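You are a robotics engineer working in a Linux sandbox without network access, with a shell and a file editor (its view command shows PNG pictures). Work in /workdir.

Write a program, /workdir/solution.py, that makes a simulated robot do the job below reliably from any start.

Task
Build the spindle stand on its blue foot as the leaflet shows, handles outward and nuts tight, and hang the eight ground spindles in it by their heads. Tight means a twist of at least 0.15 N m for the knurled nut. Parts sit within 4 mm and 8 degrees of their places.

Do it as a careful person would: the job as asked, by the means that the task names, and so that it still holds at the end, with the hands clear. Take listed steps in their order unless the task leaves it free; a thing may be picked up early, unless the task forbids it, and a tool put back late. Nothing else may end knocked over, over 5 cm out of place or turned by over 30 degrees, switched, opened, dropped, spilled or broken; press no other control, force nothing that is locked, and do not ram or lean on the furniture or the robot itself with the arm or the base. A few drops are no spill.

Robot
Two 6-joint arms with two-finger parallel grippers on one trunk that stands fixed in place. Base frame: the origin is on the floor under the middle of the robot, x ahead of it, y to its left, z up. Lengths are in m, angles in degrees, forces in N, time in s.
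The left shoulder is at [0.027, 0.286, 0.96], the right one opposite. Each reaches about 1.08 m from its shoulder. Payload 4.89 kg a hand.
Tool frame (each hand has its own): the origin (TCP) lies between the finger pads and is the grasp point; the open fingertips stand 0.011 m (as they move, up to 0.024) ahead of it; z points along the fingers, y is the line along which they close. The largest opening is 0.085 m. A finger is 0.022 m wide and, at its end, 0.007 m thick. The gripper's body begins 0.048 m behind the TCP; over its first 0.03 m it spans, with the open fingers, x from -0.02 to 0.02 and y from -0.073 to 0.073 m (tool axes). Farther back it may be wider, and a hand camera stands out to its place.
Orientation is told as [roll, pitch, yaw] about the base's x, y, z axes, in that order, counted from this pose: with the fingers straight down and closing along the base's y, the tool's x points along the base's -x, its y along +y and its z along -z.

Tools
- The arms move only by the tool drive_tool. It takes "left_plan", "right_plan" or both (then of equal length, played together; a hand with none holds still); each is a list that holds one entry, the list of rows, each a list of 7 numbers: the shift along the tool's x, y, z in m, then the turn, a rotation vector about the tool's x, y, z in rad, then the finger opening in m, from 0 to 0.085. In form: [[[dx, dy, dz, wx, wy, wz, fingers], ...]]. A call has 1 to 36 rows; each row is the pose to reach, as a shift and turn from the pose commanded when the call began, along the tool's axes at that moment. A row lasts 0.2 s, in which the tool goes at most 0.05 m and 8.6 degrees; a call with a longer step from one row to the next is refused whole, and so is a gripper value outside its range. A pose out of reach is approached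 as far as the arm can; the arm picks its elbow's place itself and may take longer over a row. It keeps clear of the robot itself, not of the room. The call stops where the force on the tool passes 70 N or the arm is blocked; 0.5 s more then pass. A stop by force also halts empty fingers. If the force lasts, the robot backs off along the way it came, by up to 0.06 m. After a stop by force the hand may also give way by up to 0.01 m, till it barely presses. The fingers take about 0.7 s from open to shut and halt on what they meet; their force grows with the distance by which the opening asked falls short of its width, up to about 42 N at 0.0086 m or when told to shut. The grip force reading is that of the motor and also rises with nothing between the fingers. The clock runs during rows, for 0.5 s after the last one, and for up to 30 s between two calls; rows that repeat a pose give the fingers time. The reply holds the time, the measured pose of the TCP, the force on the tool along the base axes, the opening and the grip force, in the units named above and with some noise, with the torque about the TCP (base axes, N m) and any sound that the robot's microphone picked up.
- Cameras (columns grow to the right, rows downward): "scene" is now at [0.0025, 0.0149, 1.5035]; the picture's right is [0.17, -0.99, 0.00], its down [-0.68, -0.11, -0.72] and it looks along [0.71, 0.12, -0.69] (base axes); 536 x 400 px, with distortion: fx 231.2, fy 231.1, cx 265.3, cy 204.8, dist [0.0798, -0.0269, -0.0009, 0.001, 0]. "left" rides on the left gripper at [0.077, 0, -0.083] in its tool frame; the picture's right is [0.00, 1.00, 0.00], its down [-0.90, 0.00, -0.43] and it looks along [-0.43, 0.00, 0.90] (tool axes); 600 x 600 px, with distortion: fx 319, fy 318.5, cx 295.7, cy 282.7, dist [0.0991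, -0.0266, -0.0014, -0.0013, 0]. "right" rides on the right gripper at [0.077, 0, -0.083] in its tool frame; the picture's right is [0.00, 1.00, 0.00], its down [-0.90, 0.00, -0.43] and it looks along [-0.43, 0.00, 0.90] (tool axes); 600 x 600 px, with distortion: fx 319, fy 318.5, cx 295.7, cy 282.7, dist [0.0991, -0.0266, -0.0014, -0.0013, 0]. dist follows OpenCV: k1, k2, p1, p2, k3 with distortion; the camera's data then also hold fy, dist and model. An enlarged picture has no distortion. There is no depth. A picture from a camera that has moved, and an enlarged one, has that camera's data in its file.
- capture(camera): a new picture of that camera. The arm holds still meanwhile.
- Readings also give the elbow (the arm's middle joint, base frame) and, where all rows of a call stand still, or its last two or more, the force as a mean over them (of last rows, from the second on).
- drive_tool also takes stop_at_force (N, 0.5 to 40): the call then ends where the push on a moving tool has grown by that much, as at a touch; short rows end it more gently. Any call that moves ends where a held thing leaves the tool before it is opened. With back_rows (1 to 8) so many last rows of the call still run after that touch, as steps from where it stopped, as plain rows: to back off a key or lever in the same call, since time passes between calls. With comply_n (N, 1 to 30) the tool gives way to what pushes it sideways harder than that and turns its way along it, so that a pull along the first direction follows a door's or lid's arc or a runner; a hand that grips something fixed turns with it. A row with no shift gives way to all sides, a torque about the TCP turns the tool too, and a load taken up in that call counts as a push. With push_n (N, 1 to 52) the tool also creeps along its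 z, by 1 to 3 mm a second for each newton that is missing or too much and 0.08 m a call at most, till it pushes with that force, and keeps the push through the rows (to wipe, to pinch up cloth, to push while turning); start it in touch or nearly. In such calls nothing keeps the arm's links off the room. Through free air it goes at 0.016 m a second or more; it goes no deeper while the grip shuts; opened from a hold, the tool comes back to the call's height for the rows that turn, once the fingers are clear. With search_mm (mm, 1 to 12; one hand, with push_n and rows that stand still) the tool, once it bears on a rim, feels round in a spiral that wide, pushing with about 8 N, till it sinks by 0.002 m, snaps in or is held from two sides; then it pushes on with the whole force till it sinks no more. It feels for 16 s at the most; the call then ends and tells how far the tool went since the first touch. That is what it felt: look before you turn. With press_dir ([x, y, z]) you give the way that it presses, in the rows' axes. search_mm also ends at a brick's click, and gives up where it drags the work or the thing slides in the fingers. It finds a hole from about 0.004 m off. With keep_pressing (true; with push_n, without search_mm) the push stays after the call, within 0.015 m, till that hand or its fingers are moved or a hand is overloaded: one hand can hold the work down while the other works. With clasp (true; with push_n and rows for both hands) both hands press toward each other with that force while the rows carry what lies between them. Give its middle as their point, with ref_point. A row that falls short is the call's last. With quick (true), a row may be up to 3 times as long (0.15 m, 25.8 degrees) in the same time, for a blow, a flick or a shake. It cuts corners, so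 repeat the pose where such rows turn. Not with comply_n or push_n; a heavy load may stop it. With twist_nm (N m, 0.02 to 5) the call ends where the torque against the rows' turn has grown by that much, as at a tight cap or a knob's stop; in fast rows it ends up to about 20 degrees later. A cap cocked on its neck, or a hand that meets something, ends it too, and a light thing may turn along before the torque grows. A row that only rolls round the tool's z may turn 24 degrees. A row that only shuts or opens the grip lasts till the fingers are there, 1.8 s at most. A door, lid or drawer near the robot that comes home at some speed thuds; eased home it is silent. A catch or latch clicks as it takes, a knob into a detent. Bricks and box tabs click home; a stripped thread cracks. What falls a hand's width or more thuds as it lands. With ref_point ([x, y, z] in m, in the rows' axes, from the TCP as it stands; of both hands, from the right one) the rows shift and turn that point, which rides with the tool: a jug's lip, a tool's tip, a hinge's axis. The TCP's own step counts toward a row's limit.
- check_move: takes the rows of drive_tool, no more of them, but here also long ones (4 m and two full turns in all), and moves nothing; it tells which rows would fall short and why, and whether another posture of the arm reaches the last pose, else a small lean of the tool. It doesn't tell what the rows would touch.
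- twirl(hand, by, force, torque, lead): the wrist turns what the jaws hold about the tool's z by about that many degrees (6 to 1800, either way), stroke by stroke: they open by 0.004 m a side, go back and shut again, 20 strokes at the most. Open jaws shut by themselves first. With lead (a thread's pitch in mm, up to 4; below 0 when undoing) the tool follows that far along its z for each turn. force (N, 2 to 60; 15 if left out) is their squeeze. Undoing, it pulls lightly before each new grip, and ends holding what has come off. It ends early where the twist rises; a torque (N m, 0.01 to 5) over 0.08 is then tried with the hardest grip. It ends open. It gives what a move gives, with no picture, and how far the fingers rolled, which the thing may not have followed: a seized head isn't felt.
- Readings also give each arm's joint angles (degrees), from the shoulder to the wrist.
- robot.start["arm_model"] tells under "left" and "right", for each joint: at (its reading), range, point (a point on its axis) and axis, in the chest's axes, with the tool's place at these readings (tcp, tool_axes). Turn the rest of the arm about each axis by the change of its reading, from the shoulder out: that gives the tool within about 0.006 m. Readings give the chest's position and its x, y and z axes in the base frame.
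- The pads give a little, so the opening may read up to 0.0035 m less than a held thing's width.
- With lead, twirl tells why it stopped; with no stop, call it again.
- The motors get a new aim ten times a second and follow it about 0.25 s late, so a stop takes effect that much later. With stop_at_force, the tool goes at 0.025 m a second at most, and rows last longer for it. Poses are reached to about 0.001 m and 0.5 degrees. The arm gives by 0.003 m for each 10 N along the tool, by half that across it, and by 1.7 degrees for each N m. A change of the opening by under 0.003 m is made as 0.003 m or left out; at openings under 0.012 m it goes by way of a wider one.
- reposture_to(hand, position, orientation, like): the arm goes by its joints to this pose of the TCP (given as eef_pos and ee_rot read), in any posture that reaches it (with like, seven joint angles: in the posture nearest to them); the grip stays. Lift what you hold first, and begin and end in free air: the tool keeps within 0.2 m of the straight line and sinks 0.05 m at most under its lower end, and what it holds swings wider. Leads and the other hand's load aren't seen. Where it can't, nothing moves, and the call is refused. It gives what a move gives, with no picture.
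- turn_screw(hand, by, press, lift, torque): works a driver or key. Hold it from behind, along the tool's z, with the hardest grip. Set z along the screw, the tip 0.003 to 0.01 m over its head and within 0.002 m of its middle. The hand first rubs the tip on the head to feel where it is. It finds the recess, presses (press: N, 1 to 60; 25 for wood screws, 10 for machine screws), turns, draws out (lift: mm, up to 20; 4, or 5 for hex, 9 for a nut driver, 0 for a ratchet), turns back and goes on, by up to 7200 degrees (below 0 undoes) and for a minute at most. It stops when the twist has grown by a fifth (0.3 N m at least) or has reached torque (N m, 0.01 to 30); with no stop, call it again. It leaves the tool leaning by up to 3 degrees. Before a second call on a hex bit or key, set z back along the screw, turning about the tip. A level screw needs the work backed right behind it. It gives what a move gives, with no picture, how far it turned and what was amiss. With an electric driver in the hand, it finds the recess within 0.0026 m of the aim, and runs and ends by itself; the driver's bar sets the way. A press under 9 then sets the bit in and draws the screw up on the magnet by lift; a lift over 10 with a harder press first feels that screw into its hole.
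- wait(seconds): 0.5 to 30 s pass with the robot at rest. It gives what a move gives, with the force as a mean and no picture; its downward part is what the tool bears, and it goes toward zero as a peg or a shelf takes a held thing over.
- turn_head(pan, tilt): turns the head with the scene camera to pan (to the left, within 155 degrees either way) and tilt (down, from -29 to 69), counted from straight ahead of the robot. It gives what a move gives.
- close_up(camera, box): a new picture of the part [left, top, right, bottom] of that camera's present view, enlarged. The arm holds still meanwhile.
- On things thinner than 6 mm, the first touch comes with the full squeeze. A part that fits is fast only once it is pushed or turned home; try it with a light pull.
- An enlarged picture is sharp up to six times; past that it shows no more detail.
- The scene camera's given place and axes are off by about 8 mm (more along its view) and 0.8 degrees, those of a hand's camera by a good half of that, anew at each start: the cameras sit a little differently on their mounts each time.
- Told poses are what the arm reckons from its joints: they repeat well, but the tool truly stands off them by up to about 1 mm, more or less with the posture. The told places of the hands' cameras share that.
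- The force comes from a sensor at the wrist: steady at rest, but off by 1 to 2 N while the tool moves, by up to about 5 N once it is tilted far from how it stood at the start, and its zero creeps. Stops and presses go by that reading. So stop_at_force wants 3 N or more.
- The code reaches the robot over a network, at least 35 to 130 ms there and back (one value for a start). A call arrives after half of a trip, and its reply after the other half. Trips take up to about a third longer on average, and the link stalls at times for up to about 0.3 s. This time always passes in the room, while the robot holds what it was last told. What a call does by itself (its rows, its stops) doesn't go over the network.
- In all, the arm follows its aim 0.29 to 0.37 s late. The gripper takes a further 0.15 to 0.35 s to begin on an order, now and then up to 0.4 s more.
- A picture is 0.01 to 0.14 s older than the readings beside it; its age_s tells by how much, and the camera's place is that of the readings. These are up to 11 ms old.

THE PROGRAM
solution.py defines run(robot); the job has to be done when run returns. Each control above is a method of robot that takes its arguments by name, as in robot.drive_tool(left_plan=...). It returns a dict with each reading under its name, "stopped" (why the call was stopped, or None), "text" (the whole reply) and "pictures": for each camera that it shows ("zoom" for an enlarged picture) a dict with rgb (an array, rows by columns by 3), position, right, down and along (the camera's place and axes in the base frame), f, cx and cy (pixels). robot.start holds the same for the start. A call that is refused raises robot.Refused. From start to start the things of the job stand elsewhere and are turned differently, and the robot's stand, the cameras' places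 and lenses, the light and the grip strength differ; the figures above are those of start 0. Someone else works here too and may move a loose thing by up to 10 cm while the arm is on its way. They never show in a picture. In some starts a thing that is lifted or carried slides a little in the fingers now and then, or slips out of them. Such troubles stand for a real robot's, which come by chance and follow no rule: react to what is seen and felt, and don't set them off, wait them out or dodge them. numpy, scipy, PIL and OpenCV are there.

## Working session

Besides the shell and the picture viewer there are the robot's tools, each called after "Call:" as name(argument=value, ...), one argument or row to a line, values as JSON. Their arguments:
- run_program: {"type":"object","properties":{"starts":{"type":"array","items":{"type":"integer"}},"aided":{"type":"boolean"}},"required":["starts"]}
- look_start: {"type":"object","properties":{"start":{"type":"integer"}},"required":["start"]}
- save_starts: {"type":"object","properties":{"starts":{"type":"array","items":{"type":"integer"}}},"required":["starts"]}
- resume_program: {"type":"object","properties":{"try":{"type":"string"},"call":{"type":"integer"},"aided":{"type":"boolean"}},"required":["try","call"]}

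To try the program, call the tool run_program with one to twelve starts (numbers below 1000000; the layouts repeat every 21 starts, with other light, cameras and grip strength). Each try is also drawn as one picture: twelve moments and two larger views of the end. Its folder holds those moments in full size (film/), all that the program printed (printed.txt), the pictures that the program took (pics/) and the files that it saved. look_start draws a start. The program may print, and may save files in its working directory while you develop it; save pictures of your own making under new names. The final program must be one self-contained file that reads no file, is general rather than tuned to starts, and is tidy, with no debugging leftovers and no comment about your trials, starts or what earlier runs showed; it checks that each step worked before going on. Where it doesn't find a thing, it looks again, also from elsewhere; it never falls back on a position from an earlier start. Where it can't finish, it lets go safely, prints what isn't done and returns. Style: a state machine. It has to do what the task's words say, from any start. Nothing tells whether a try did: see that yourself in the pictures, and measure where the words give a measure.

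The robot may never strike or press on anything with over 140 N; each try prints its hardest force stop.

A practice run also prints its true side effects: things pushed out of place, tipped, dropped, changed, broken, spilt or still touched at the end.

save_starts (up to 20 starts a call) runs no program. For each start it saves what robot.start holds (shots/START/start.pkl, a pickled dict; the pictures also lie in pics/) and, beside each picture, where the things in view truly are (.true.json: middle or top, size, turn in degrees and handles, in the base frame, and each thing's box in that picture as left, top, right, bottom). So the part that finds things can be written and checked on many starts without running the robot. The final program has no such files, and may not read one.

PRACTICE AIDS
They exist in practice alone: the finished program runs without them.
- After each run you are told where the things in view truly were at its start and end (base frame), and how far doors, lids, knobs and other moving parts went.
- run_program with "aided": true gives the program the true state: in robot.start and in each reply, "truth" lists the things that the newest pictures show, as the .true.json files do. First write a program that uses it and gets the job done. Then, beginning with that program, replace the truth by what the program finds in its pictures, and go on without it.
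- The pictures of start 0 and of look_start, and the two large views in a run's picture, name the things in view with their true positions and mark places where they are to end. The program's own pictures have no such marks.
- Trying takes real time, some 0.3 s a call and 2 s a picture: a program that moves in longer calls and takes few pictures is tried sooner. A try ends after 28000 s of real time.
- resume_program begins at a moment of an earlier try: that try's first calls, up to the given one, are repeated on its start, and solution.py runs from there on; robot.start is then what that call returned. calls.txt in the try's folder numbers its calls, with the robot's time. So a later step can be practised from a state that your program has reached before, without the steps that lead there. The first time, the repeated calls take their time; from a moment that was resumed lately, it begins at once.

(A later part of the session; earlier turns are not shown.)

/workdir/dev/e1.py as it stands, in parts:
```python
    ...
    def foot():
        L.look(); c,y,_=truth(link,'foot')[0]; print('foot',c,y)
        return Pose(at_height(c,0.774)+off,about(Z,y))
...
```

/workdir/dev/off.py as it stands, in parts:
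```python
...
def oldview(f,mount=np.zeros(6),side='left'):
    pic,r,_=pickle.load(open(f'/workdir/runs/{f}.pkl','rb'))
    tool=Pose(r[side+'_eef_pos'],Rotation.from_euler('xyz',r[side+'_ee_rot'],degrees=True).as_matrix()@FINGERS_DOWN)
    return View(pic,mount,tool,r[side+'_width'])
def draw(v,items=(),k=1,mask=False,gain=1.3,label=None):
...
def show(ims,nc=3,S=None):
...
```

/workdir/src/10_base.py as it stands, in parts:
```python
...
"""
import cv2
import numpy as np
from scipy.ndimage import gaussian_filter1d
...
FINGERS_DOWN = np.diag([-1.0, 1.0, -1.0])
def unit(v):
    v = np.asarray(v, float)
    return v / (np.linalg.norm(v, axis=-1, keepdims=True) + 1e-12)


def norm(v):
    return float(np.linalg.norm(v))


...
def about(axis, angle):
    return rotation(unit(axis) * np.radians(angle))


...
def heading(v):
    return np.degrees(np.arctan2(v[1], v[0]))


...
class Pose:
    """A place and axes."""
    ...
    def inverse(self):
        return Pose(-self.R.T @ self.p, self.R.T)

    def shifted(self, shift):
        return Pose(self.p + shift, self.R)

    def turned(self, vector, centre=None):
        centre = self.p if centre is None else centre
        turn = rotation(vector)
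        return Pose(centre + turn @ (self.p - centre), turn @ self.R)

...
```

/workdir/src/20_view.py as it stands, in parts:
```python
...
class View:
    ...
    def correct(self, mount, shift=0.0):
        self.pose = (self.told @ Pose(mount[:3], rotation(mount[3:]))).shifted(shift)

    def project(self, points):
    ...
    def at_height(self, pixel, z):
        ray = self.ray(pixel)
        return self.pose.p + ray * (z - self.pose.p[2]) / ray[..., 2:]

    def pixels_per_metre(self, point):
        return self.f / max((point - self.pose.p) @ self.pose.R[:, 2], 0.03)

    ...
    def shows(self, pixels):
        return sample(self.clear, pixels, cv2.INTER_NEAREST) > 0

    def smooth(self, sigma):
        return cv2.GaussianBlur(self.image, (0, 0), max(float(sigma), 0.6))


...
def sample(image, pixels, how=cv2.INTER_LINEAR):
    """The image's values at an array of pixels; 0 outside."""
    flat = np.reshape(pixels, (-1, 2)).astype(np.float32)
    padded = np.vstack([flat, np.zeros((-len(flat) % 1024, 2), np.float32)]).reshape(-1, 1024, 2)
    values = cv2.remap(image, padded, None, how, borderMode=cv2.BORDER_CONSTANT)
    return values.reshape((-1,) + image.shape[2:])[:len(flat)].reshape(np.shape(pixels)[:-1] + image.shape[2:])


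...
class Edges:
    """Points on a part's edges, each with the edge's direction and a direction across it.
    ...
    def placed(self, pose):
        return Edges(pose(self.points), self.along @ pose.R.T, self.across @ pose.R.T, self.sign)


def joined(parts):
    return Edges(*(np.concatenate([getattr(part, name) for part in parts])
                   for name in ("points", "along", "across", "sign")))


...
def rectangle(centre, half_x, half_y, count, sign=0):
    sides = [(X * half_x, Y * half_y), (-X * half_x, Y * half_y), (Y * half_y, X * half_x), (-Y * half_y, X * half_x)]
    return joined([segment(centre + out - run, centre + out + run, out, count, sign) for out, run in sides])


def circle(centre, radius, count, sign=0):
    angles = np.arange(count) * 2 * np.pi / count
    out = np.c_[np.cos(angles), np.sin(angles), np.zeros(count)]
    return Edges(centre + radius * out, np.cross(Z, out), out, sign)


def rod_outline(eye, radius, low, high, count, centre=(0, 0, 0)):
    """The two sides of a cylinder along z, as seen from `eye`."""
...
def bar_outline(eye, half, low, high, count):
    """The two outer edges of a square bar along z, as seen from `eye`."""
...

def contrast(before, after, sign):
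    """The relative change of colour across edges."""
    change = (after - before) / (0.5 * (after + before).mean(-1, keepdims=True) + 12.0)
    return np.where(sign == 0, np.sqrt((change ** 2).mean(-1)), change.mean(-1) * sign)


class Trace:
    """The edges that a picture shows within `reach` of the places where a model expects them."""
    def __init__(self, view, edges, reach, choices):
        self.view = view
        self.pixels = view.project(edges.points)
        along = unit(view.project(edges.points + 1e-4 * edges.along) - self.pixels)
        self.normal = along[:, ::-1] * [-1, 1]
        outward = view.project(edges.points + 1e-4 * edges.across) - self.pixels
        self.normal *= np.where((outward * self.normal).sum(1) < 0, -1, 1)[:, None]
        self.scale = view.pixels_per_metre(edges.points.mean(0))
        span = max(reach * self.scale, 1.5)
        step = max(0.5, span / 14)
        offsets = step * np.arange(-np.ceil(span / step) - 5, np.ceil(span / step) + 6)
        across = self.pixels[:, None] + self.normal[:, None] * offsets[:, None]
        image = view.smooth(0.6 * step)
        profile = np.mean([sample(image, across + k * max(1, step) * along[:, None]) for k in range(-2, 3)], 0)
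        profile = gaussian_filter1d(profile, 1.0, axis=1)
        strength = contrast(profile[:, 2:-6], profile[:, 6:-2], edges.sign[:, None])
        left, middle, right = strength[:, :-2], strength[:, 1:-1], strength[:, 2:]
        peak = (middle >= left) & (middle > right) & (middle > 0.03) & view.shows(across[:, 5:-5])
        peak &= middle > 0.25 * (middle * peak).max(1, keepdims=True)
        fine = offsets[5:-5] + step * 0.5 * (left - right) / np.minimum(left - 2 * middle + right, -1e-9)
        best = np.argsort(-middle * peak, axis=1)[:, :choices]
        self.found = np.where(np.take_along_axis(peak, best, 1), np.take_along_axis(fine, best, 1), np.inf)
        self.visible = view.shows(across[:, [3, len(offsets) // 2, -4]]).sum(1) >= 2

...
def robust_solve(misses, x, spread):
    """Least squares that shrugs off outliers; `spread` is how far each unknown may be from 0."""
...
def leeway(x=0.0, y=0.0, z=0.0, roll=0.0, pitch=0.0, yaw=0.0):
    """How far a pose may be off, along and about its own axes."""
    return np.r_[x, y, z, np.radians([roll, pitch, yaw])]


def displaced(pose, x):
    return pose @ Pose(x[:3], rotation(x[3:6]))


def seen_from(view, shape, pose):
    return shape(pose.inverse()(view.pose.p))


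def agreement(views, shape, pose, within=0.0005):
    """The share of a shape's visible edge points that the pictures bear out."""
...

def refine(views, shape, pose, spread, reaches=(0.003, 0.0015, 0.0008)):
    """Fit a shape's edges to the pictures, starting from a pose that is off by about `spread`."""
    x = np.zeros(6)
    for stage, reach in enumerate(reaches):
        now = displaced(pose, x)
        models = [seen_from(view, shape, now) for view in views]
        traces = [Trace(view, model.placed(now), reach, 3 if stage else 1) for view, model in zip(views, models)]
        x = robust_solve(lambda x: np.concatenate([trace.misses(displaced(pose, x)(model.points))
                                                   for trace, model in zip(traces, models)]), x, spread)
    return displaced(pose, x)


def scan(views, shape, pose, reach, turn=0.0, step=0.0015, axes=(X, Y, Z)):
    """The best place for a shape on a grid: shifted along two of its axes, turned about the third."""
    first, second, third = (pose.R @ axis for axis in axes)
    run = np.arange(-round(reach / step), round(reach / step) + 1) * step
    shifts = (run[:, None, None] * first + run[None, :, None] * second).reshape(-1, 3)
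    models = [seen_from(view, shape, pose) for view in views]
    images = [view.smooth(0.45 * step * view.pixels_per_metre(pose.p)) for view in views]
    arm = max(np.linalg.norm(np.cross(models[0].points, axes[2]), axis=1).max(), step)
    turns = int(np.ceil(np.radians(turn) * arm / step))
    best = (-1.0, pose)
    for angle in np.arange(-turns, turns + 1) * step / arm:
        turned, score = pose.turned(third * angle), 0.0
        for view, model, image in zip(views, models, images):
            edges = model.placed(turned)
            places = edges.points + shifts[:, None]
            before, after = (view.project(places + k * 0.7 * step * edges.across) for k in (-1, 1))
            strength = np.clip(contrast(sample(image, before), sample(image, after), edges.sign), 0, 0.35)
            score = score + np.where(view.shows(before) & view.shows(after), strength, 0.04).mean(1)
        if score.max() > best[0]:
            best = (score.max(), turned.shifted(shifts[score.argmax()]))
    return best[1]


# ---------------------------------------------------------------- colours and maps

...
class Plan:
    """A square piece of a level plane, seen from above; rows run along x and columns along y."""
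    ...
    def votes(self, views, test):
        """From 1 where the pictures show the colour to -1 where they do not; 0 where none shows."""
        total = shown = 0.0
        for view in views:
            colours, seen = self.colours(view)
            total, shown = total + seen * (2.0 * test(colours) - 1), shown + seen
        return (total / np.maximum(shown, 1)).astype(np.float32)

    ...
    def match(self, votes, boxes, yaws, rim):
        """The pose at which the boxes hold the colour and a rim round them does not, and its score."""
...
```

View /workdir/pics/m.png

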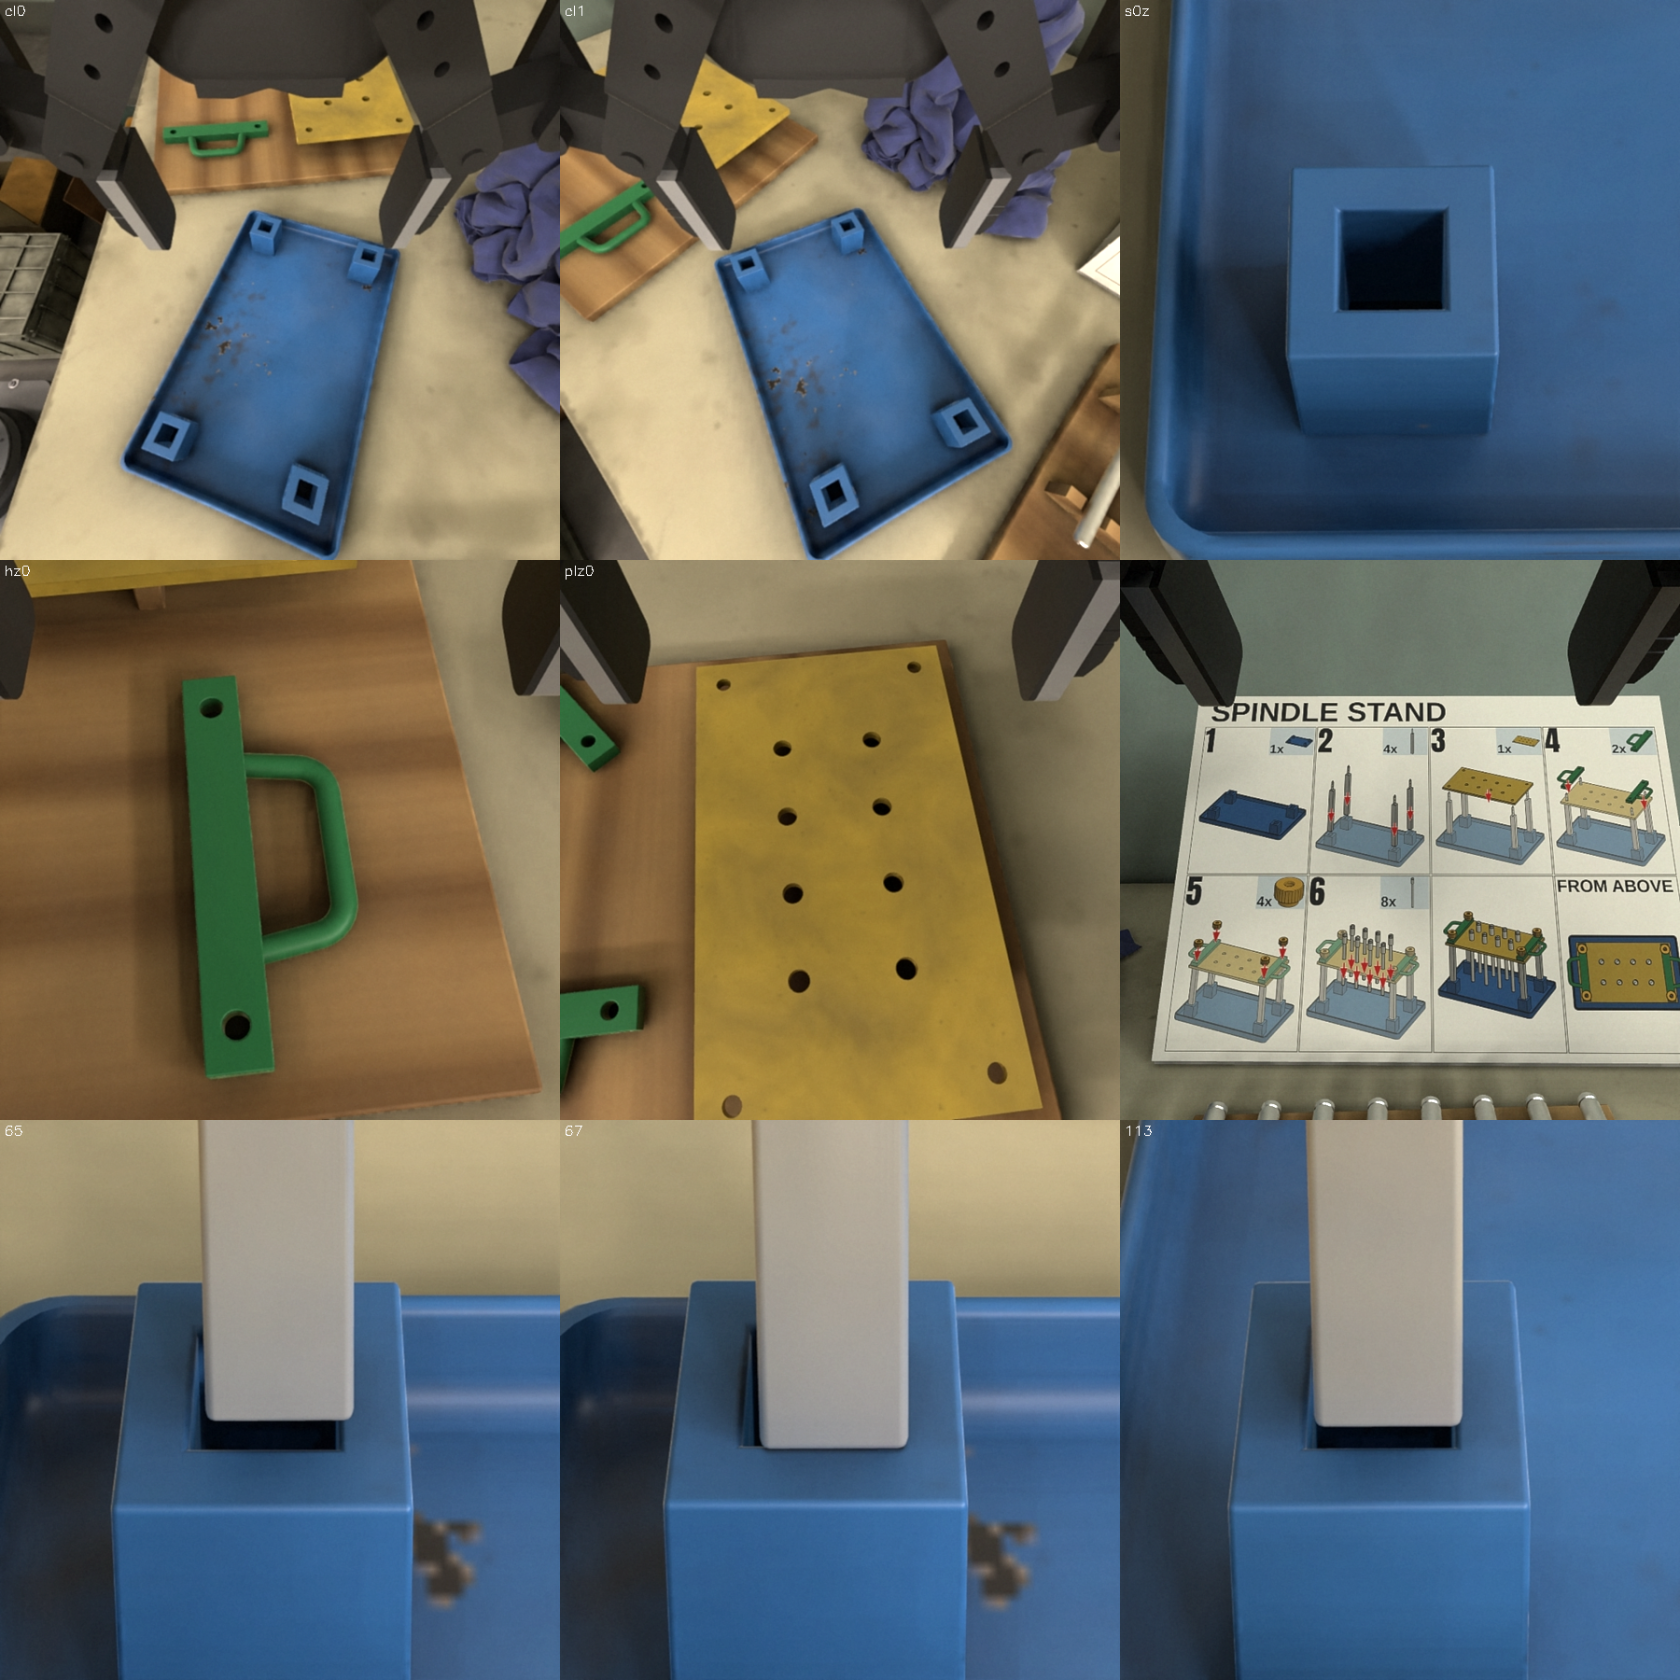

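```bash
cd /workdir && cat > src/40_parts.py <<'EOF'

# ---------------------------------------------------------------- the parts

# The stand's frame lies level with the tops of the foot's sockets, x along the foot.
USUAL_BENCH = 0.74
FOOT_HEIGHT, BOARD_HEIGHT, SOCKET_DEPTH = 0.034, 0.010, 0.030
CORNERS = np.array([[x, y, 0] for y in (0.05, -0.05) for x in (-0.095, 0.095)])
HOLES = np.array([[x, y, 0] for y in (0.022, -0.022) for x in (-0.054, -0.018, 0.018, 0.054)])
LEG_SIDE, LEG_BAR, LEG_LENGTH = 0.012, 0.130, 0.160
PLATE_TOP = LEG_BAR - SOCKET_DEPTH + 0.006
HANDLE_TOP = PLATE_TOP + 0.010
STUD_TIP = LEG_LENGTH - SOCKET_DEPTH
SHANK, SPINDLE_LENGTH = 0.112, 0.140

# The rack's frame lies on its board, in the middle of the row of legs, x toward the spindles.
RACK_BOARD = [(0.053, 0.0, 0.153, 0.134)]
LEG_SLOTS = [Pose([0, y, 0]) for y in (0.09, 0.03, -0.03, -0.09)]
SPINDLE_SLOTS = [Pose([0.05, y, 0.022], about(Y, 90)) for y in np.arange(-3.5, 4) * 0.032]

FOOT_BOXES = [(0.0, 0.0, 0.125, 0.08)]
PLATE_BOXES = [(0.0, 0.0, 0.108, 0.064)]
HANDLE_BOXES = [(0.0, 0.0, 0.009, 0.062), (0.037, 0.0, 0.004, 0.03),
                (0.022, 0.029, 0.015, 0.004), (0.022, -0.029, 0.015, 0.004)]


def socket_shape(eye, centre=np.zeros(3), count=8):
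    return joined([rectangle(centre, 0.0064, 0.0064, count, 1), rectangle(centre, 0.0119, 0.0119, count)])


def foot_shape(eye):
    return joined([socket_shape(eye, corner, 5) for corner in CORNERS])


def foot_outline(eye):
    return joined([foot_shape(eye), rectangle(-0.02 * Z, 0.125, 0.08, 12)])


def leg_shape(eye):
    """A leg's upper part; its frame lies at its lower end, z toward the stud."""
    return joined([bar_outline(eye, 0.0058, 0.035, LEG_BAR, 16), rectangle(LEG_BAR * Z, 0.0058, 0.0058, 3),
                   rod_outline(eye, 0.003, LEG_BAR + 0.004, LEG_LENGTH - 0.004, 5)])


def spindle_shape(eye):
    """A spindle's frame lies at its tip, z toward the head."""
    return joined([rod_outline(eye, 0.004, 0.003, SHANK - 0.003, 16),
                   rod_outline(eye, 0.006, SHANK + 0.002, SPINDLE_LENGTH - 0.002, 6),
                   end_outline(eye, 0.003, 0.0, -1), end_outline(eye, 0.0055, SPINDLE_LENGTH, 1)])


def end_outline(eye, radius, z, side):
    """The arc that bounds a cylinder's upper (side 1) or lower (side -1) end, as seen from `eye`."""
    facing = (eye[2] - z) * side > 0
    middle = heading(eye) + (180 if facing else 0)
    angles = np.radians(middle + np.linspace(-50, 50, 5))
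    out = np.c_[np.cos(angles), np.sin(angles), np.zeros(5)]
    sight = unit(z * Z - eye)
    return Edges(z * Z + radius * out, np.cross(Z, out), unit(side * Z - side * sight[2] * sight))


def rack_shape(eye):
    parts = [(leg_shape, slot) for slot in LEG_SLOTS] + [(spindle_shape, slot) for slot in SPINDLE_SLOTS]
    return joined([shape(slot.inverse()(eye)).placed(slot) for shape, slot in parts])


def plate_holes(eye):
    """The plate's frame lies in the middle of its upper face."""
    return joined([circle(hole, 0.0045, 12) for hole in HOLES])


def plate_shape(eye):
    return joined([plate_holes(eye), *(circle(corner, 0.00375, 10) for corner in CORNERS),
                   rectangle(np.zeros(3), 0.108, 0.064, 10)])


def handle_shape(eye):
    """A handle's frame lies in the middle of its bar's upper face, x toward the loop."""
    return joined([circle(0.05 * Y, 0.0039, 16), circle(-0.05 * Y, 0.0039, 16),
                   rectangle(np.zeros(3), 0.009, 0.062, 8)])


def nut_shape(eye):
    """A nut's frame lies in the middle of its upper face."""
    return joined([circle(np.zeros(3), 0.0029, 16), circle(np.zeros(3), 0.0098, 28)])


def find_flat(views, test, boxes, centre, half, cell, yaws, rim):
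    """The best place for a flat thing of one colour, and a score up to 1."""
    plan = Plan(centre, half, cell)
    return plan.match(plan.votes(views, test), boxes, yaws, rim)


def follow(views, shape, pose, reach, turn, spread):
    """Look for a shape near a pose; returns its fitted pose and how well the pictures bear it out."""
    if reach > 0.003:
        pose = scan(views, shape, pose, reach, turn)
    pose = refine(views, shape, pose, spread)
    return pose, agreement(views, shape, pose)


def calibrate(views, poses, shape):
    """A camera's mount, from views of one thing that was fitted in each alone; and the misfit left."""
    traces, models = [], []
    for view, pose in zip(views, poses):
        models.append(seen_from(view, shape, pose))
        traces.append(Trace(view, models[-1].placed(pose), 0.0008, 1))
    start = Pose(poses[0].p, about(Z, poses[0].yaw))

    def misses(x):
        for view in views:
            view.correct(x[:6])
        return np.concatenate([trace.misses(displaced(start, x[6:])(model.points))
                               for trace, model in zip(traces, models)])

    spread = np.r_[leeway(0.006, 0.006, 0.008, 0.7, 0.7, 0.7), leeway(0.02, 0.02, 0.02, 0.1, 0.1, 3)]
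    x = robust_solve(misses, robust_solve(misses, np.zeros(12), spread), spread)
    left = np.abs(misses(x))
    return x[:6], displaced(start, x[6:]), float(np.percentile(left[np.isfinite(left)], 80))
EOF
cat > dev/t.py <<'EOF'
exec(open('/workdir/dev/off.py').read())
vs=[oldview(f'005_start0/cl{k}') for k in range(9)]
ps=[];ims=[]
for v in vs:
    t=time.time()
    p,s=find_flat([v],is_blue,FOOT_BOXES,np.array([0.75,0.15,0.752]),0.4,0.004,np.arange(-180,0,4),0.02)
    t1=time.time()
    p=Pose(at_height(p.p,0.774),p.R)
    q=scan([v],foot_outline,p,0.015,4,0.002)
    t2=time.time()
    r=refine([v],foot_shape,q,leeway(.005,.005,.008,1,1,2))
    a=agreement([v],foot_shape,r)
    print(p.p,round(p.yaw,1),round(s,2),q.p,round(q.yaw,1),r.p,round(r.yaw,1),round(r.tilt,1),round(a,2),np.round([t1-t,t2-t1,time.time()-t2],2))
    ps.append(r); ims.append(draw(v,[(foot_outline,r)],k=1))
m,F,e=calibrate(vs,ps,foot_shape); print(m[:3]*1e3,np.degrees(m[3:]),F.p,F.yaw,e)
for sel in ([0,2,4,6,7],[0,2,4,7,8],[0,2,4,6]):
    m,F,e=calibrate([vs[i] for i in sel],[ps[i] for i in sel],foot_shape); print(m[:3]*1e3,np.degrees(m[3:]),F.p,F.yaw,e)
show(ims,3,600)
EOF
python3 dev/t.py
```

```text
[0.814 0.118 0.774] -108.0 0.85 [0.8134 0.1161 0.774 ] -109.6 [0.8119 0.1167 0.7672] -109.7 0.2 0.52 [0.1  0.08 0.02]
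[0.814 0.118 0.774] -108.0 0.85 [0.814 0.118 0.774] -109.6 [0.814  0.1185 0.7739] -109.6 0.4 0.3 [0.09 0.08 0.02]
[0.814 0.118 0.774] -108.0 0.88 [0.8127 0.1205 0.774 ] -109.6 [0.8137 0.1192 0.7712] -109.7 0.5 0.31 [0.09 0.08 0.02]
[0.814 0.118 0.774] -108.0 0.86 [0.8165 0.1193 0.774 ] -109.6 [0.8159 0.1202 0.7755] -109.6 0.4 0.42 [0.09 0.07 0.02]
[0.814 0.114 0.774] -108.0 0.8 [0.8153 0.1115 0.774 ] -109.6 [0.8158 0.1118 0.7762] -109.8 0.8 0.32 [0.09 0.07 0.02]
[0.814 0.118 0.774] -108.0 0.87 [0.8127 0.1205 0.774 ] -109.6 [0.815  0.1205 0.7721] -109.9 0.9 0.44 [0.09 0.08 0.02]
[0.818 0.114 0.774] -108.0 0.83 [0.8136 0.1133 0.774 ] -109.6 [0.8159 0.1125 0.7706] -109.7 1.0 0.38 [0.09 0.07 0.02]
[0.814 0.114 0.774] -112.0 0.74 [0.8144 0.1203 0.774 ] -109.6 [0.8157 0.119  0.7719] -109.7 0.7 0.36 [0.1  0.08 0.02]
[0.814 0.118 0.774] -108.0 0.84 [0.8102 0.1192 0.774 ] -108.8 [0.8132 0.1201 0.7698] -109.2 0.7 0.42 [0.09 0.08 0.02]
[-3.0561  3.0572 -6.0348] [0.4078 0.2427 0.1221] [0.8131 0.1154 0.7727] -109.6615942228305 0.0014838270247810083
[-3.8052  1.5891  0.1006] [ 0.5259 -0.1419  0.1541] [0.8146 0.115  0.7658] -109.85985525823361 0.0019226619667521904
[-4.5615  0.3346 -6.1216] [ 0.1042 -0.3676  0.0097] [0.8131 0.1153 0.7727] -109.49811789023262 0.0031488704219586293
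[-6.5148 -1.8533 -1.5509] [ 0.1533 -0.6143  0.0561] [0.8145 0.1161 0.7657] -109.89386330056996 0.0021034782032050107
```

```bash
cd /workdir && cat > dev/t.py <<'EOF'
exec(open('/workdir/dev/off.py').read())
v=oldview(f'005_start0/cl1')
q=Pose([0.814,0.118,0.774],about(Z,-109.6))
r=refine([v],foot_shape,q,leeway(.005,.005,.008,1,1,2))
ims=[]
def crop(im,u,k,h=30):
    x,y=(im.shape[1]-u[0]*k,im.shape[0]-u[1]*k); return im[int(y-h*k):int(y+h*k),int(x-h*k):int(x+h*k)]
im=draw(v,[(foot_shape,q),(foot_shape,r)],k=6)
for c in CORNERS: ims.append(crop(im,v.project(q(c)),6,35))
show(ims,4,420)
e=foot_shape(0).placed(q); t=Trace(v,e,0.003,1); print(t.scale); print(np.round(t.found[:,0].reshape(-1,5),1))
EOF
python3 dev/t.py
```

```text
1362.2682265694395
[[ 4.5  4.7  inf  inf  inf]
 [ 2.1  2.2  2.3  2.3  2.3]
 [ inf  inf -4.5 -4.3 -4.4]
 [ 1.6  3.9  3.4  2.9  2.5]
 [-0.7 -0.7 -0.4 -0.   3.7]
 [-3.  -3.  -2.9 -2.8 -3. ]
 [ 1.7 -3.5 -3.3 -3.4 -3.4]
 [-3.2  4.4 -2.5 -3.3 -3.8]
 [-1.5 -1.6 -1.7 -1.2  inf]
 [-1.2 -1.2 -1.2 -1.1  inf]
 [ inf  inf  inf  inf  inf]
 [ 4.4  4.4  4.4  4.7  0.4]
 [-0.6 -0.6 -0.6 -0.5 -0.8]
 [ 2.6  2.7  1.7  0.4 -0.3]
 [ 3.8  3.8  3.7  3.7  3.7]
 [ inf -4.  -4.1 -3.5  inf]
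 [ inf  inf  inf  inf  inf]
 [ 2.1  1.9  1.9  1.9  1.8]
 [ inf  inf -1.  -1.  -1.1]
 [ 3.1  inf -0.2 -0.5 -1. ]
 [ 0.7 -0.2 -0.5 -0.2  4.7]
 [ 2.2 -3.6 -3.7 -3.7 -3.8]
 [ 1.9 -0.4 -0.3 -0.1  0. ]
 [-3.9 -0.2 -0.3  0.1  0.3]
 [-2.1 -2.1 -2.  -2.1 -2.2]
 [-0.7 -1.1 -1.1 -1.1 -0.7]
 [-2.4 -2.6 -2.5 -2.4 -1.9]
 [-0.4 -0.5 -0.4 -0.4 -0.3]
 [-1.3 -1.3 -1.3 -1.2 -1.2]
 [ 2.8  0.2  3.3  3.3  3.3]
 [-0.4 -0.4 -0.1  0.6 -0.2]
 [ 0.4  0.3  0.7  0.6  0.7]]
```

View /workdir/pics/m.png

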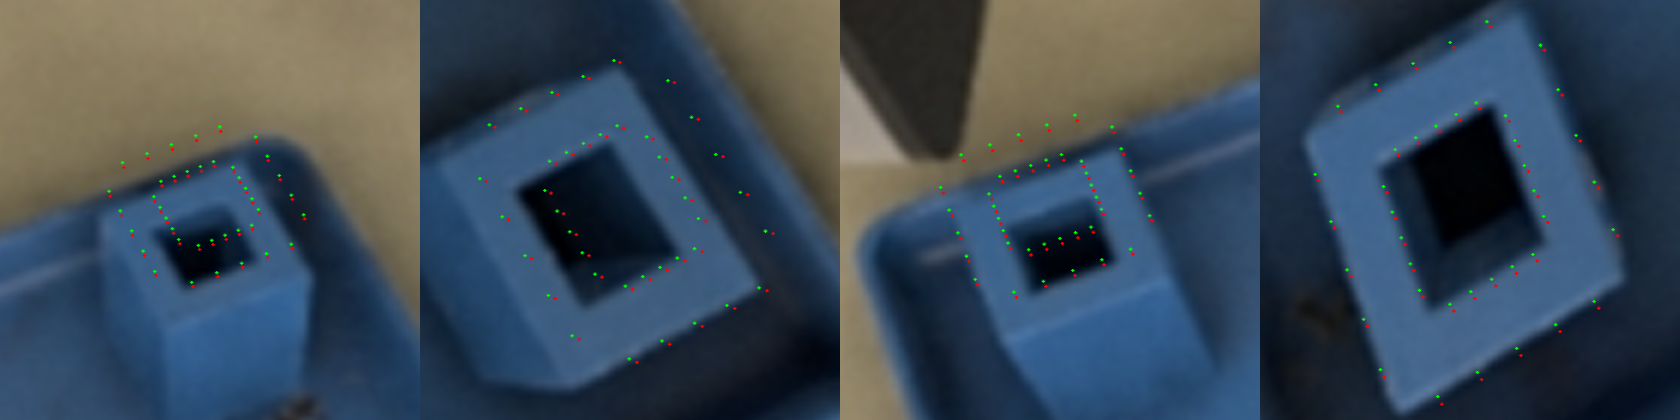

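```bash
cd /workdir && python3 - <<'EOF'
s=open('src/20_view.py').read()
a=s.index('def scan('); b=s.index('# ---------------------------------------------------------------- colours')
s=s[:a]+'''def scan(views, shape, pose, reach, turn=0.0, depth=0.0, step=0.0015, axes=(X, Y, Z)):
    """The best place for a shape on a grid: shifted along two of its axes, turned about the third
    and moved by up to `depth` along the first view's line of sight."""
    def grid(limit, pitch):
        return np.arange(-round(limit / pitch), round(limit / pitch) + 1) * pitch

    first, second, third = (pose.R @ axis for axis in axes)
    run = grid(reach, step)
    shifts = (run[:, None, None] * first + run[None, :, None] * second).reshape(-1, 3)
    models = [seen_from(view, shape, pose) for view in views]
    images = [view.smooth(0.45 * step * view.pixels_per_metre(pose.p)) for view in views]
    arm = max(np.linalg.norm(np.cross(models[0].points, axes[2]), axis=1).max(), step)
    best = (-1.0, pose)
    for angle, nearer in product(grid(np.radians(turn), step / arm), grid(depth, 3 * step)):
        trial, score = pose.turned(third * angle).shifted(nearer * unit(views[0].pose.p - pose.p)), 0.0
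        for view, model, image in zip(views, models, images):
            edges = model.placed(trial)
            places = edges.points + shifts[:, None]
            before, after = (view.project(places + k * 0.7 * step * edges.across) for k in (-1, 1))
            strength = np.clip(contrast(sample(image, before), sample(image, after), edges.sign), 0, 0.35)
            score = score + np.where(view.shows(before) & view.shows(after), strength, 0.04).mean(1)
        if score.max() > best[0]:
            best = (score.max(), trial.shifted(shifts[score.argmax()]))
    return best[1]


'''+s[b:]
open('src/20_view.py','w').write(s)
s=open('src/10_base.py').read()
s=s.replace('"""\nimport cv2','"""\nfrom itertools import product\n\nimport cv2')
open('src/10_base.py','w').write(s)
EOF
cat > dev/t.py <<'EOF'
exec(open('/workdir/dev/off.py').read())
vs=[oldview(f'005_start0/cl{k}') for k in range(9)]
ps=[];ims=[]
for v in vs:
    t=time.time()
    p,s=find_flat([v],is_blue,FOOT_BOXES,np.array([0.75,0.15,0.752]),0.4,0.004,np.arange(-180,0,3),0.02)
    t1=time.time()
    p=Pose(at_height(p.p,0.774),p.R)
    q=scan([v],foot_outline,p,0.012,3,0.018)
    t2=time.time()
    r=refine([v],foot_shape,q,leeway(.005,.005,.008,1,1,2),(0.002,0.0012,0.0008))
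    a=agreement([v],foot_shape,r)
    print(p.p,round(p.yaw,1),round(s,2),q.p,round(q.yaw,1),r.p,round(r.yaw,1),round(r.tilt,1),round(a,2),np.round([t1-t,t2-t1,time.time()-t2],2))
    ps.append(r); ims.append(draw(v,[(foot_outline,r)],k=1))
m,F,e=calibrate(vs,ps,foot_shape); print(m[:3]*1e3,np.degrees(m[3:]),F.p,F.yaw,e)
for sel in ([0,2,4,6,7],[0,2,4,7,8],[0,2,4,6]):
    m,F,e=calibrate([vs[i] for i in sel],[ps[i] for i in sel],foot_shape); print(m[:3]*1e3,np.degrees(m[3:]),F.p,F.yaw,e)
for v in vs: print(v.tool.p, np.round(Rotation.from_matrix(v.tool.R@FINGERS_DOWN.T).as_euler('xyz',degrees=True)))
EOF
python3 dev/t.py
```

```text
[0.814 0.118 0.774] -111.0 0.85 [0.811  0.1174 0.7655] -109.8 [0.8115 0.1166 0.7659] -109.6 0.1 0.41 [0.12 0.57 0.02]
[0.814 0.118 0.774] -108.0 0.85 [0.8138 0.1178 0.7655] -109.8 [0.813  0.1177 0.7667] -109.7 0.2 0.42 [0.11 0.59 0.02]
[0.814 0.118 0.774] -108.0 0.88 [0.8151 0.1171 0.7655] -109.8 [0.8145 0.1176 0.7672] -109.7 0.3 0.52 [0.11 0.56 0.02]
[0.814 0.118 0.774] -111.0 0.86 [0.8156 0.1146 0.7655] -109.8 [0.8152 0.1161 0.7669] -109.7 0.5 0.51 [0.11 0.55 0.02]
[0.814 0.114 0.774] -108.0 0.8 [0.8149 0.1138 0.7655] -109.8 [0.8151 0.1144 0.7661] -109.7 0.5 0.54 [0.11 0.57 0.02]
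[0.814 0.118 0.774] -111.0 0.87 [0.8172 0.1154 0.7682] -109.8 [0.8181 0.1163 0.768 ] -110.0 0.6 0.67 [0.12 0.59 0.02]
[0.818 0.114 0.774] -108.0 0.83 [0.8173 0.1125 0.7668] -109.8 [0.8174 0.1124 0.7681] -109.7 0.2 0.48 [0.12 0.59 0.02]
[0.814 0.114 0.774] -111.0 0.75 [0.8154 0.1119 0.7683] -109.8 [0.8163 0.1109 0.7676] -109.8 0.6 0.63 [0.12 0.61 0.02]
[0.814 0.118 0.774] -108.0 0.84 [0.8147 0.1188 0.7677] -109.8 [0.8148 0.1195 0.7673] -109.9 0.5 0.58 [0.12 0.62 0.02]
[-2.8702  2.666  -6.3105] [0.2413 0.1907 0.2548] [0.8132 0.1155 0.773 ] -109.83749282105639 0.0008368323059215507
[ -3.126    3.0673 -10.9946] [ 0.1464 -0.1118  0.0375] [0.8134 0.1154 0.7717] -109.54996316076532 0.0010840446432359317
[ -5.0498   5.6451 -16.3646] [ 0.4451 -0.0539  0.0423] [0.8135 0.1155 0.7725] -109.66573881590031 0.0012499756724314035
[ -5.1164   4.8458 -17.9935] [ 0.3443 -0.3568  0.0944] [0.8135 0.1156 0.7688] -109.81584600571182 0.0010988022359211674
[0.8121 0.1176 0.9141] [ 0. -0. 90.]
[0.8121 0.1173 0.9138] [-0. -0. 45.]
[0.8122 0.1173 0.9142] [-0.  0. -0.]
[0.8122 0.1173 0.9144] [ -0.  -0. -45.]
[0.8122 0.1173 0.9145] [ -0.  -0. -90.]
[0.7504 0.1398 0.8872] [ -0. -30. -20.]
[0.7508 0.1397 0.8867] [  30.    0. -110.]
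[0.801  0.1823 0.8868] [  0. -30. -80.]
[0.7696 0.0823 0.8921] [  0. -25.  40.]
```

```bash
cd /workdir && cat >> dev/off.py <<'EOF'
def crop(v,items,point,half=30,k=6,gain=1.5):
    im=draw(v,items,k=k,gain=gain); u=v.project(point); x,y=(im.shape[1]-u[0]*k,im.shape[0]-u[1]*k)
    return im[max(0,int(y-half*k)):int(y+half*k),max(0,int(x-half*k)):int(x+half*k)]
EOF
cat > dev/t.py <<'EOF'
exec(open('/workdir/dev/off.py').read())
v=oldview(f'005_start0/cl2')
q=Pose([0.8151,0.1171,0.7655],about(Z,-109.8))
r=refine([v],foot_shape,q,leeway(.005,.005,.008,1,1,2),(0.002,0.0012,0.0008))
ims=[crop(v,[(foot_shape,q),(foot_shape,r)],q(c),35) for c in CORNERS]
show(ims,4,420)
e=foot_shape(0).placed(r); t=Trace(v,e,0.002,1); print(t.scale); print(np.round(t.found[:,0].reshape(-1,20)/t.scale*1e3,1))
EOF
python3 dev/t.py; cat dev/m1.py
```

```text
1324.3883323735377
[[-0.3 -0.3 -0.2 -0.1  0.1 -1.2 -2.4  inf  inf -1.6 -0.3 -0.4 -0.6 -0.6 -0.5 -0.1 -0.5 -0.7 -0.7 -0.7]
 [-0.7 -0.5 -0.5 -0.6 -0.8 -0.2 -0.1 -0.2 -0.2 -0.2  0.3  0.3  0.2  0.2  0.2  0.7  0.3  0.4  0.6  0.5]
 [-0.4 -0.6 -0.6 -0.6 -0.6 -0.9 -1.  -0.8 -0.6 -0.5 -0.5 -0.6 -0.7 -0.7 -0.6 -0.7 -0.8 -0.8 -0.7 -0.6]
 [ 0.5  0.5  0.6  0.6  0.7  0.1  0.1  0.  -0.   0.2  0.2  0.1  0.2  0.1  0.2  0.3  0.4  0.4  0.5  0.4]
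 [-0.  -0.  -0.1 -0.1  0.3 -1.7  inf  inf  inf -1.7 -0.5 -0.7 -1.3 -2.3 -0.4 -0.4 -0.7 -1.  -1.1 -1.2]
 [ 1.5  1.6  1.5  1.5  1.6 -0.8 -0.6 -0.5 -0.4 -0.5  0.2  0.3  0.4  0.4  0.2  0.2  0.7  0.9  1.2  1.1]
 [-0.8 -1.  -0.9 -0.9 -1.  -0.8 -0.9 -0.8 -0.6 -0.4 -0.3 -0.4 -0.4 -0.6 -0.7 -1.4 -1.3 -1.1 -1.1 -1. ]
 [ 0.1  0.3  0.2  0.3  0.2  0.4  0.4  0.4  0.3  0.3  0.4  0.4  0.5  0.5  0.5  1.4  1.4  1.5  1.3  0.5]]
import sys; sys.path.insert(0,'dev')
from vis0 import *
d='runs/005_start0/'
V=[View(load(d+f'cl{k}.pkl')[0]) for k in range(9)]
# x: cal6, cx,cy,cz,yaw, a,b,inner,outer, + per-posture shift
grp=[0,0,0,0,0,1,1,2,3]
def model(x,i):
    V[i].set(x[:6],x[14+3*grp[i]:17+3*grp[i]])
    Ps=[];Ns=[];pol=[]
    for sx in(-1,1):
        for sy in(-1,1):
            P,N=rect([sx*x[10],sy*x[11],0],x[12],x[12]); Ps.append(P);Ns.append(N);pol+=[1]*len(P)
            if outer: P,N=rect([sx*x[10],sy*x[11],0],x[13],x[13]); Ps.append(P);Ns.append(N);pol+=[0]*len(P)
    R=rz(x[9]); return np.vstack(Ps)@R.T+x[6:9],np.vstack(Ns)@R.T,np.array(pol)
x=np.r_[np.zeros(6),0.812,0.118,0.774,-110,0.095,0.05,0.0065,0.012,np.zeros(12)]
x[1]=0.003
outer=False
x,sd=fit(V,model,x,[14,10,6,4],[.005]*3+[.01]*3+[.002]*3+[1]+[0,0,0,0]+[0]*12)
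print(x[:14])
outer=True
x,sd=fit(V,model,x,[3,2,2],[.005]*3+[.01]*3+[.002]*3+[1]+[0,.003,.003,.003]+[0.0004]*12)
print(x[:3]*1000,np.degrees(x[3:6]),x[6:10],x[10:14]*1000,x[14:]*1000); print(sd*1000)
np.save('dev/cal0L.npy',x[:6])
cv2.imwrite('pics/m.png',np.hstack([draw(V[i],model(x,i)[0])[300:1200,200:1200] for i in (2,6)]))
```

View /workdir/pics/m.png

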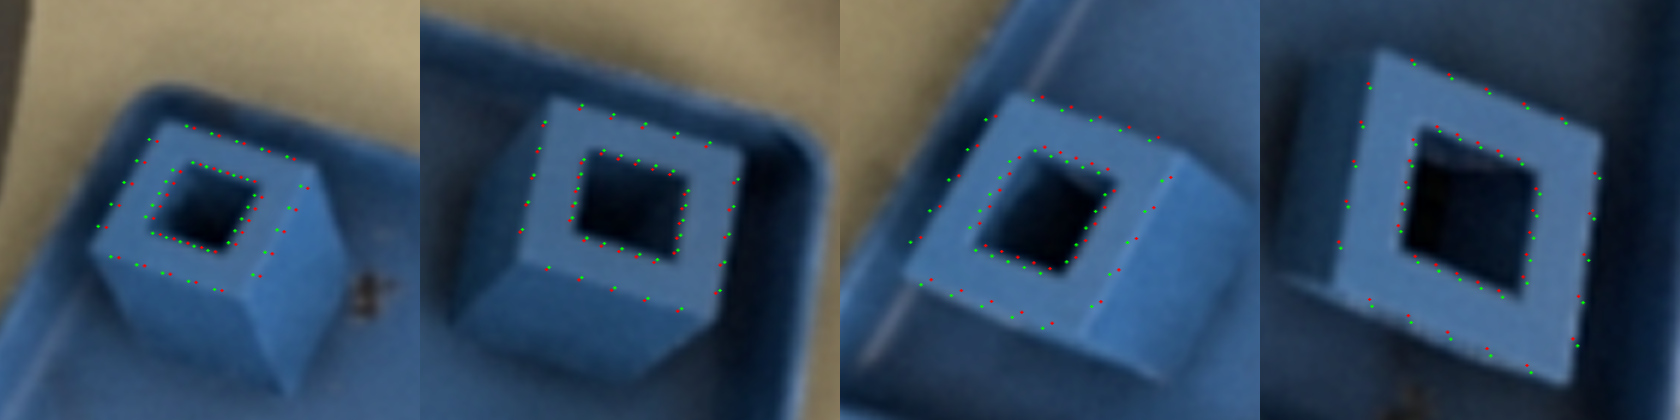

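```bash
cd /workdir && python3 - <<'EOF'
s=open('src/20_view.py').read()
s=s.replace('''def contrast(before, after, sign):
    """The relative change of colour across edges."""
    change = (after - before) / (0.5 * (after + before).mean(-1, keepdims=True) + 12.0)
''','''def contrast(before, after, sign, brightness):
    """The change of colour across edges, as a share of the brightness there."""
    change = (after - before) / (brightness + 12.0)
''')
s=s.replace("strength = contrast(profile[:, 2:-6], profile[:, 6:-2], edges.sign[:, None])",
"strength = contrast(profile[:, 2:-6], profile[:, 6:-2], edges.sign[:, None], profile.mean((1, 2), keepdims=True))")
s=s.replace('''            strength = np.clip(contrast(sample(image, before), sample(image, after), edges.sign), 0, 0.35)
''','''            a, b = sample(image, before), sample(image, after)
            strength = np.clip(contrast(a, b, edges.sign, (a + b).mean(-1, keepdims=True) / 2), 0, 0.35)
''')
s=s.replace("reaches=(0.003, 0.0015, 0.0008)","reaches=(0.002, 0.0012, 0.0008)")
open('src/20_view.py','w').write(s)
EOF
python3 dev/t.py
cat > dev/t.py <<'EOF'
exec(open('/workdir/dev/off.py').read())
vs=[oldview(f'005_start0/cl{k}') for k in range(9)]
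ps=[];ims=[]
for v in vs:
    p,s=find_flat([v],is_blue,FOOT_BOXES,np.array([0.75,0.15,0.752]),0.4,0.004,np.arange(-180,0,3),0.02)
    p=Pose(at_height(p.p,0.774),p.R)
    q=scan([v],foot_outline,p,0.012,3,0.018)
    r=refine([v],foot_shape,q,leeway(.005,.005,.008,1,1,2),(0.002,0.0012,0.0008))
    a=agreement([v],foot_shape,r)
    print(p.p,round(p.yaw,1),round(s,2),q.p,round(q.yaw,1),r.p,round(r.yaw,1),round(r.tilt,1),round(a,2))
    ps.append(r)
m,F,e=calibrate(vs,ps,foot_shape); print(m[:3]*1e3,np.degrees(m[3:]),F.p,F.yaw,e)
for sel in ([0,2,4,6,7],[0,2,4,7,8],[0,2,4,6]):
    m,F,e=calibrate([vs[i] for i in sel],[ps[i] for i in sel],foot_shape); print(m[:3]*1e3,np.degrees(m[3:]),F.p,F.yaw,e)
EOF
python3 dev/t.py
```

```text
1318.257582912154
[[-0.5 -0.5 -0.4 -0.4 -0.3 -0.4 -0.6 -0.8 -0.6 -0.6 -0.1 -0.1 -0.2 -0.2 -0.1 -0.2 -0.4 -0.4 -0.3 -0.4]
 [-1.3 -1.1 -1.1 -1.1 -1.4  0.2  0.2  0.2  0.2  0.2  0.1  0.1  0.1  0.1  0.1  0.2  0.2  0.3  0.4  0.3]
 [-0.1 -0.2 -0.3 -0.3 -0.3 -0.5 -0.4 -0.4 -0.2 -0.2 -0.1 -0.2 -0.2 -0.2 -0.1 -0.4 -0.4 -0.5 -0.5 -0.4]
 [ 0.1  0.1  0.2  0.2  0.2  0.1  0.1 -0.  -0.1  0.1  0.2  0.1  0.2  0.1  0.2  0.1  0.1  0.2  0.3  0.1]
 [-0.6 -0.6 -0.7 -0.6 -0.4 -0.4 -0.5 -0.5 -0.3 -0.4 -0.4 -0.6 -0.6 -0.3 -0.1 -0.2 -0.3 -0.4 -0.5 -0.5]
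 [ 0.4  0.5  0.4  0.4  0.6  0.2  0.3  0.3  0.4  0.3  0.   0.   0.3  0.1 -0.   0.5  0.8  1.1  1.3  1.1]
 [-0.4 -0.5 -0.4 -0.4 -0.4 -0.3 -0.3 -0.3 -0.2 -0.2 -0.3 -0.4 -0.4 -0.4 -0.5 -0.5 -0.5 -0.4 -0.4 -0.4]
 [ 0.   0.1 -0.   0.1 -0.   0.2  0.3  0.2  0.1  0.1  0.1  0.   0.1  0.1  0.1  1.5  1.4  1.5  1.4  0.7]]
[0.814 0.118 0.774] -111.0 0.85 [0.811  0.1174 0.7655] -109.8 [0.8114 0.1166 0.7657] -109.7 0.3 0.81
[0.814 0.118 0.774] -108.0 0.85 [0.8138 0.1178 0.7655] -109.8 [0.813  0.1177 0.7658] -109.7 0.4 0.86
[0.814 0.118 0.774] -108.0 0.88 [0.8151 0.1171 0.7655] -109.8 [0.8146 0.1171 0.766 ] -109.7 0.5 0.85
[0.814 0.118 0.774] -111.0 0.86 [0.8156 0.1146 0.7655] -109.8 [0.8153 0.1156 0.7662] -109.7 0.5 0.8
[0.814 0.114 0.774] -108.0 0.8 [0.8149 0.1138 0.7655] -109.8 [0.815  0.1141 0.7659] -109.7 0.6 0.85
[0.814 0.118 0.774] -111.0 0.87 [0.8172 0.1154 0.7682] -109.8 [0.8183 0.1159 0.7677] -110.0 0.6 0.89
[0.818 0.114 0.774] -108.0 0.83 [0.8173 0.1125 0.7668] -109.8 [0.8174 0.1124 0.7681] -109.9 0.4 0.76
[0.814 0.114 0.774] -111.0 0.75 [0.8154 0.1119 0.7683] -109.8 [0.8162 0.1109 0.7679] -109.9 0.6 0.89
[0.814 0.118 0.774] -108.0 0.84 [0.8147 0.1188 0.7677] -109.8 [0.8149 0.1196 0.7672] -109.9 0.5 0.76
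[-3.4793  3.255  -6.7609] [0.3545 0.3454 0.2125] [0.8132 0.1153 0.7731] -109.73702218874277 0.0005321213720402933
[ -3.9916   4.2379 -11.9789] [0.3616 0.0519 0.1385] [0.8134 0.1154 0.7716] -109.7270496071937 0.0008390168111495208
[ -5.5351   6.4358 -16.9742] [0.5918 0.0464 0.2433] [0.8135 0.1155 0.7723] -109.82384971345772 0.001174077853658431
[ -5.0871   5.4086 -18.3088] [ 0.4709 -0.347   0.1419] [0.8135 0.1156 0.7682] -109.78306682250926 0.0013078405644118465
```

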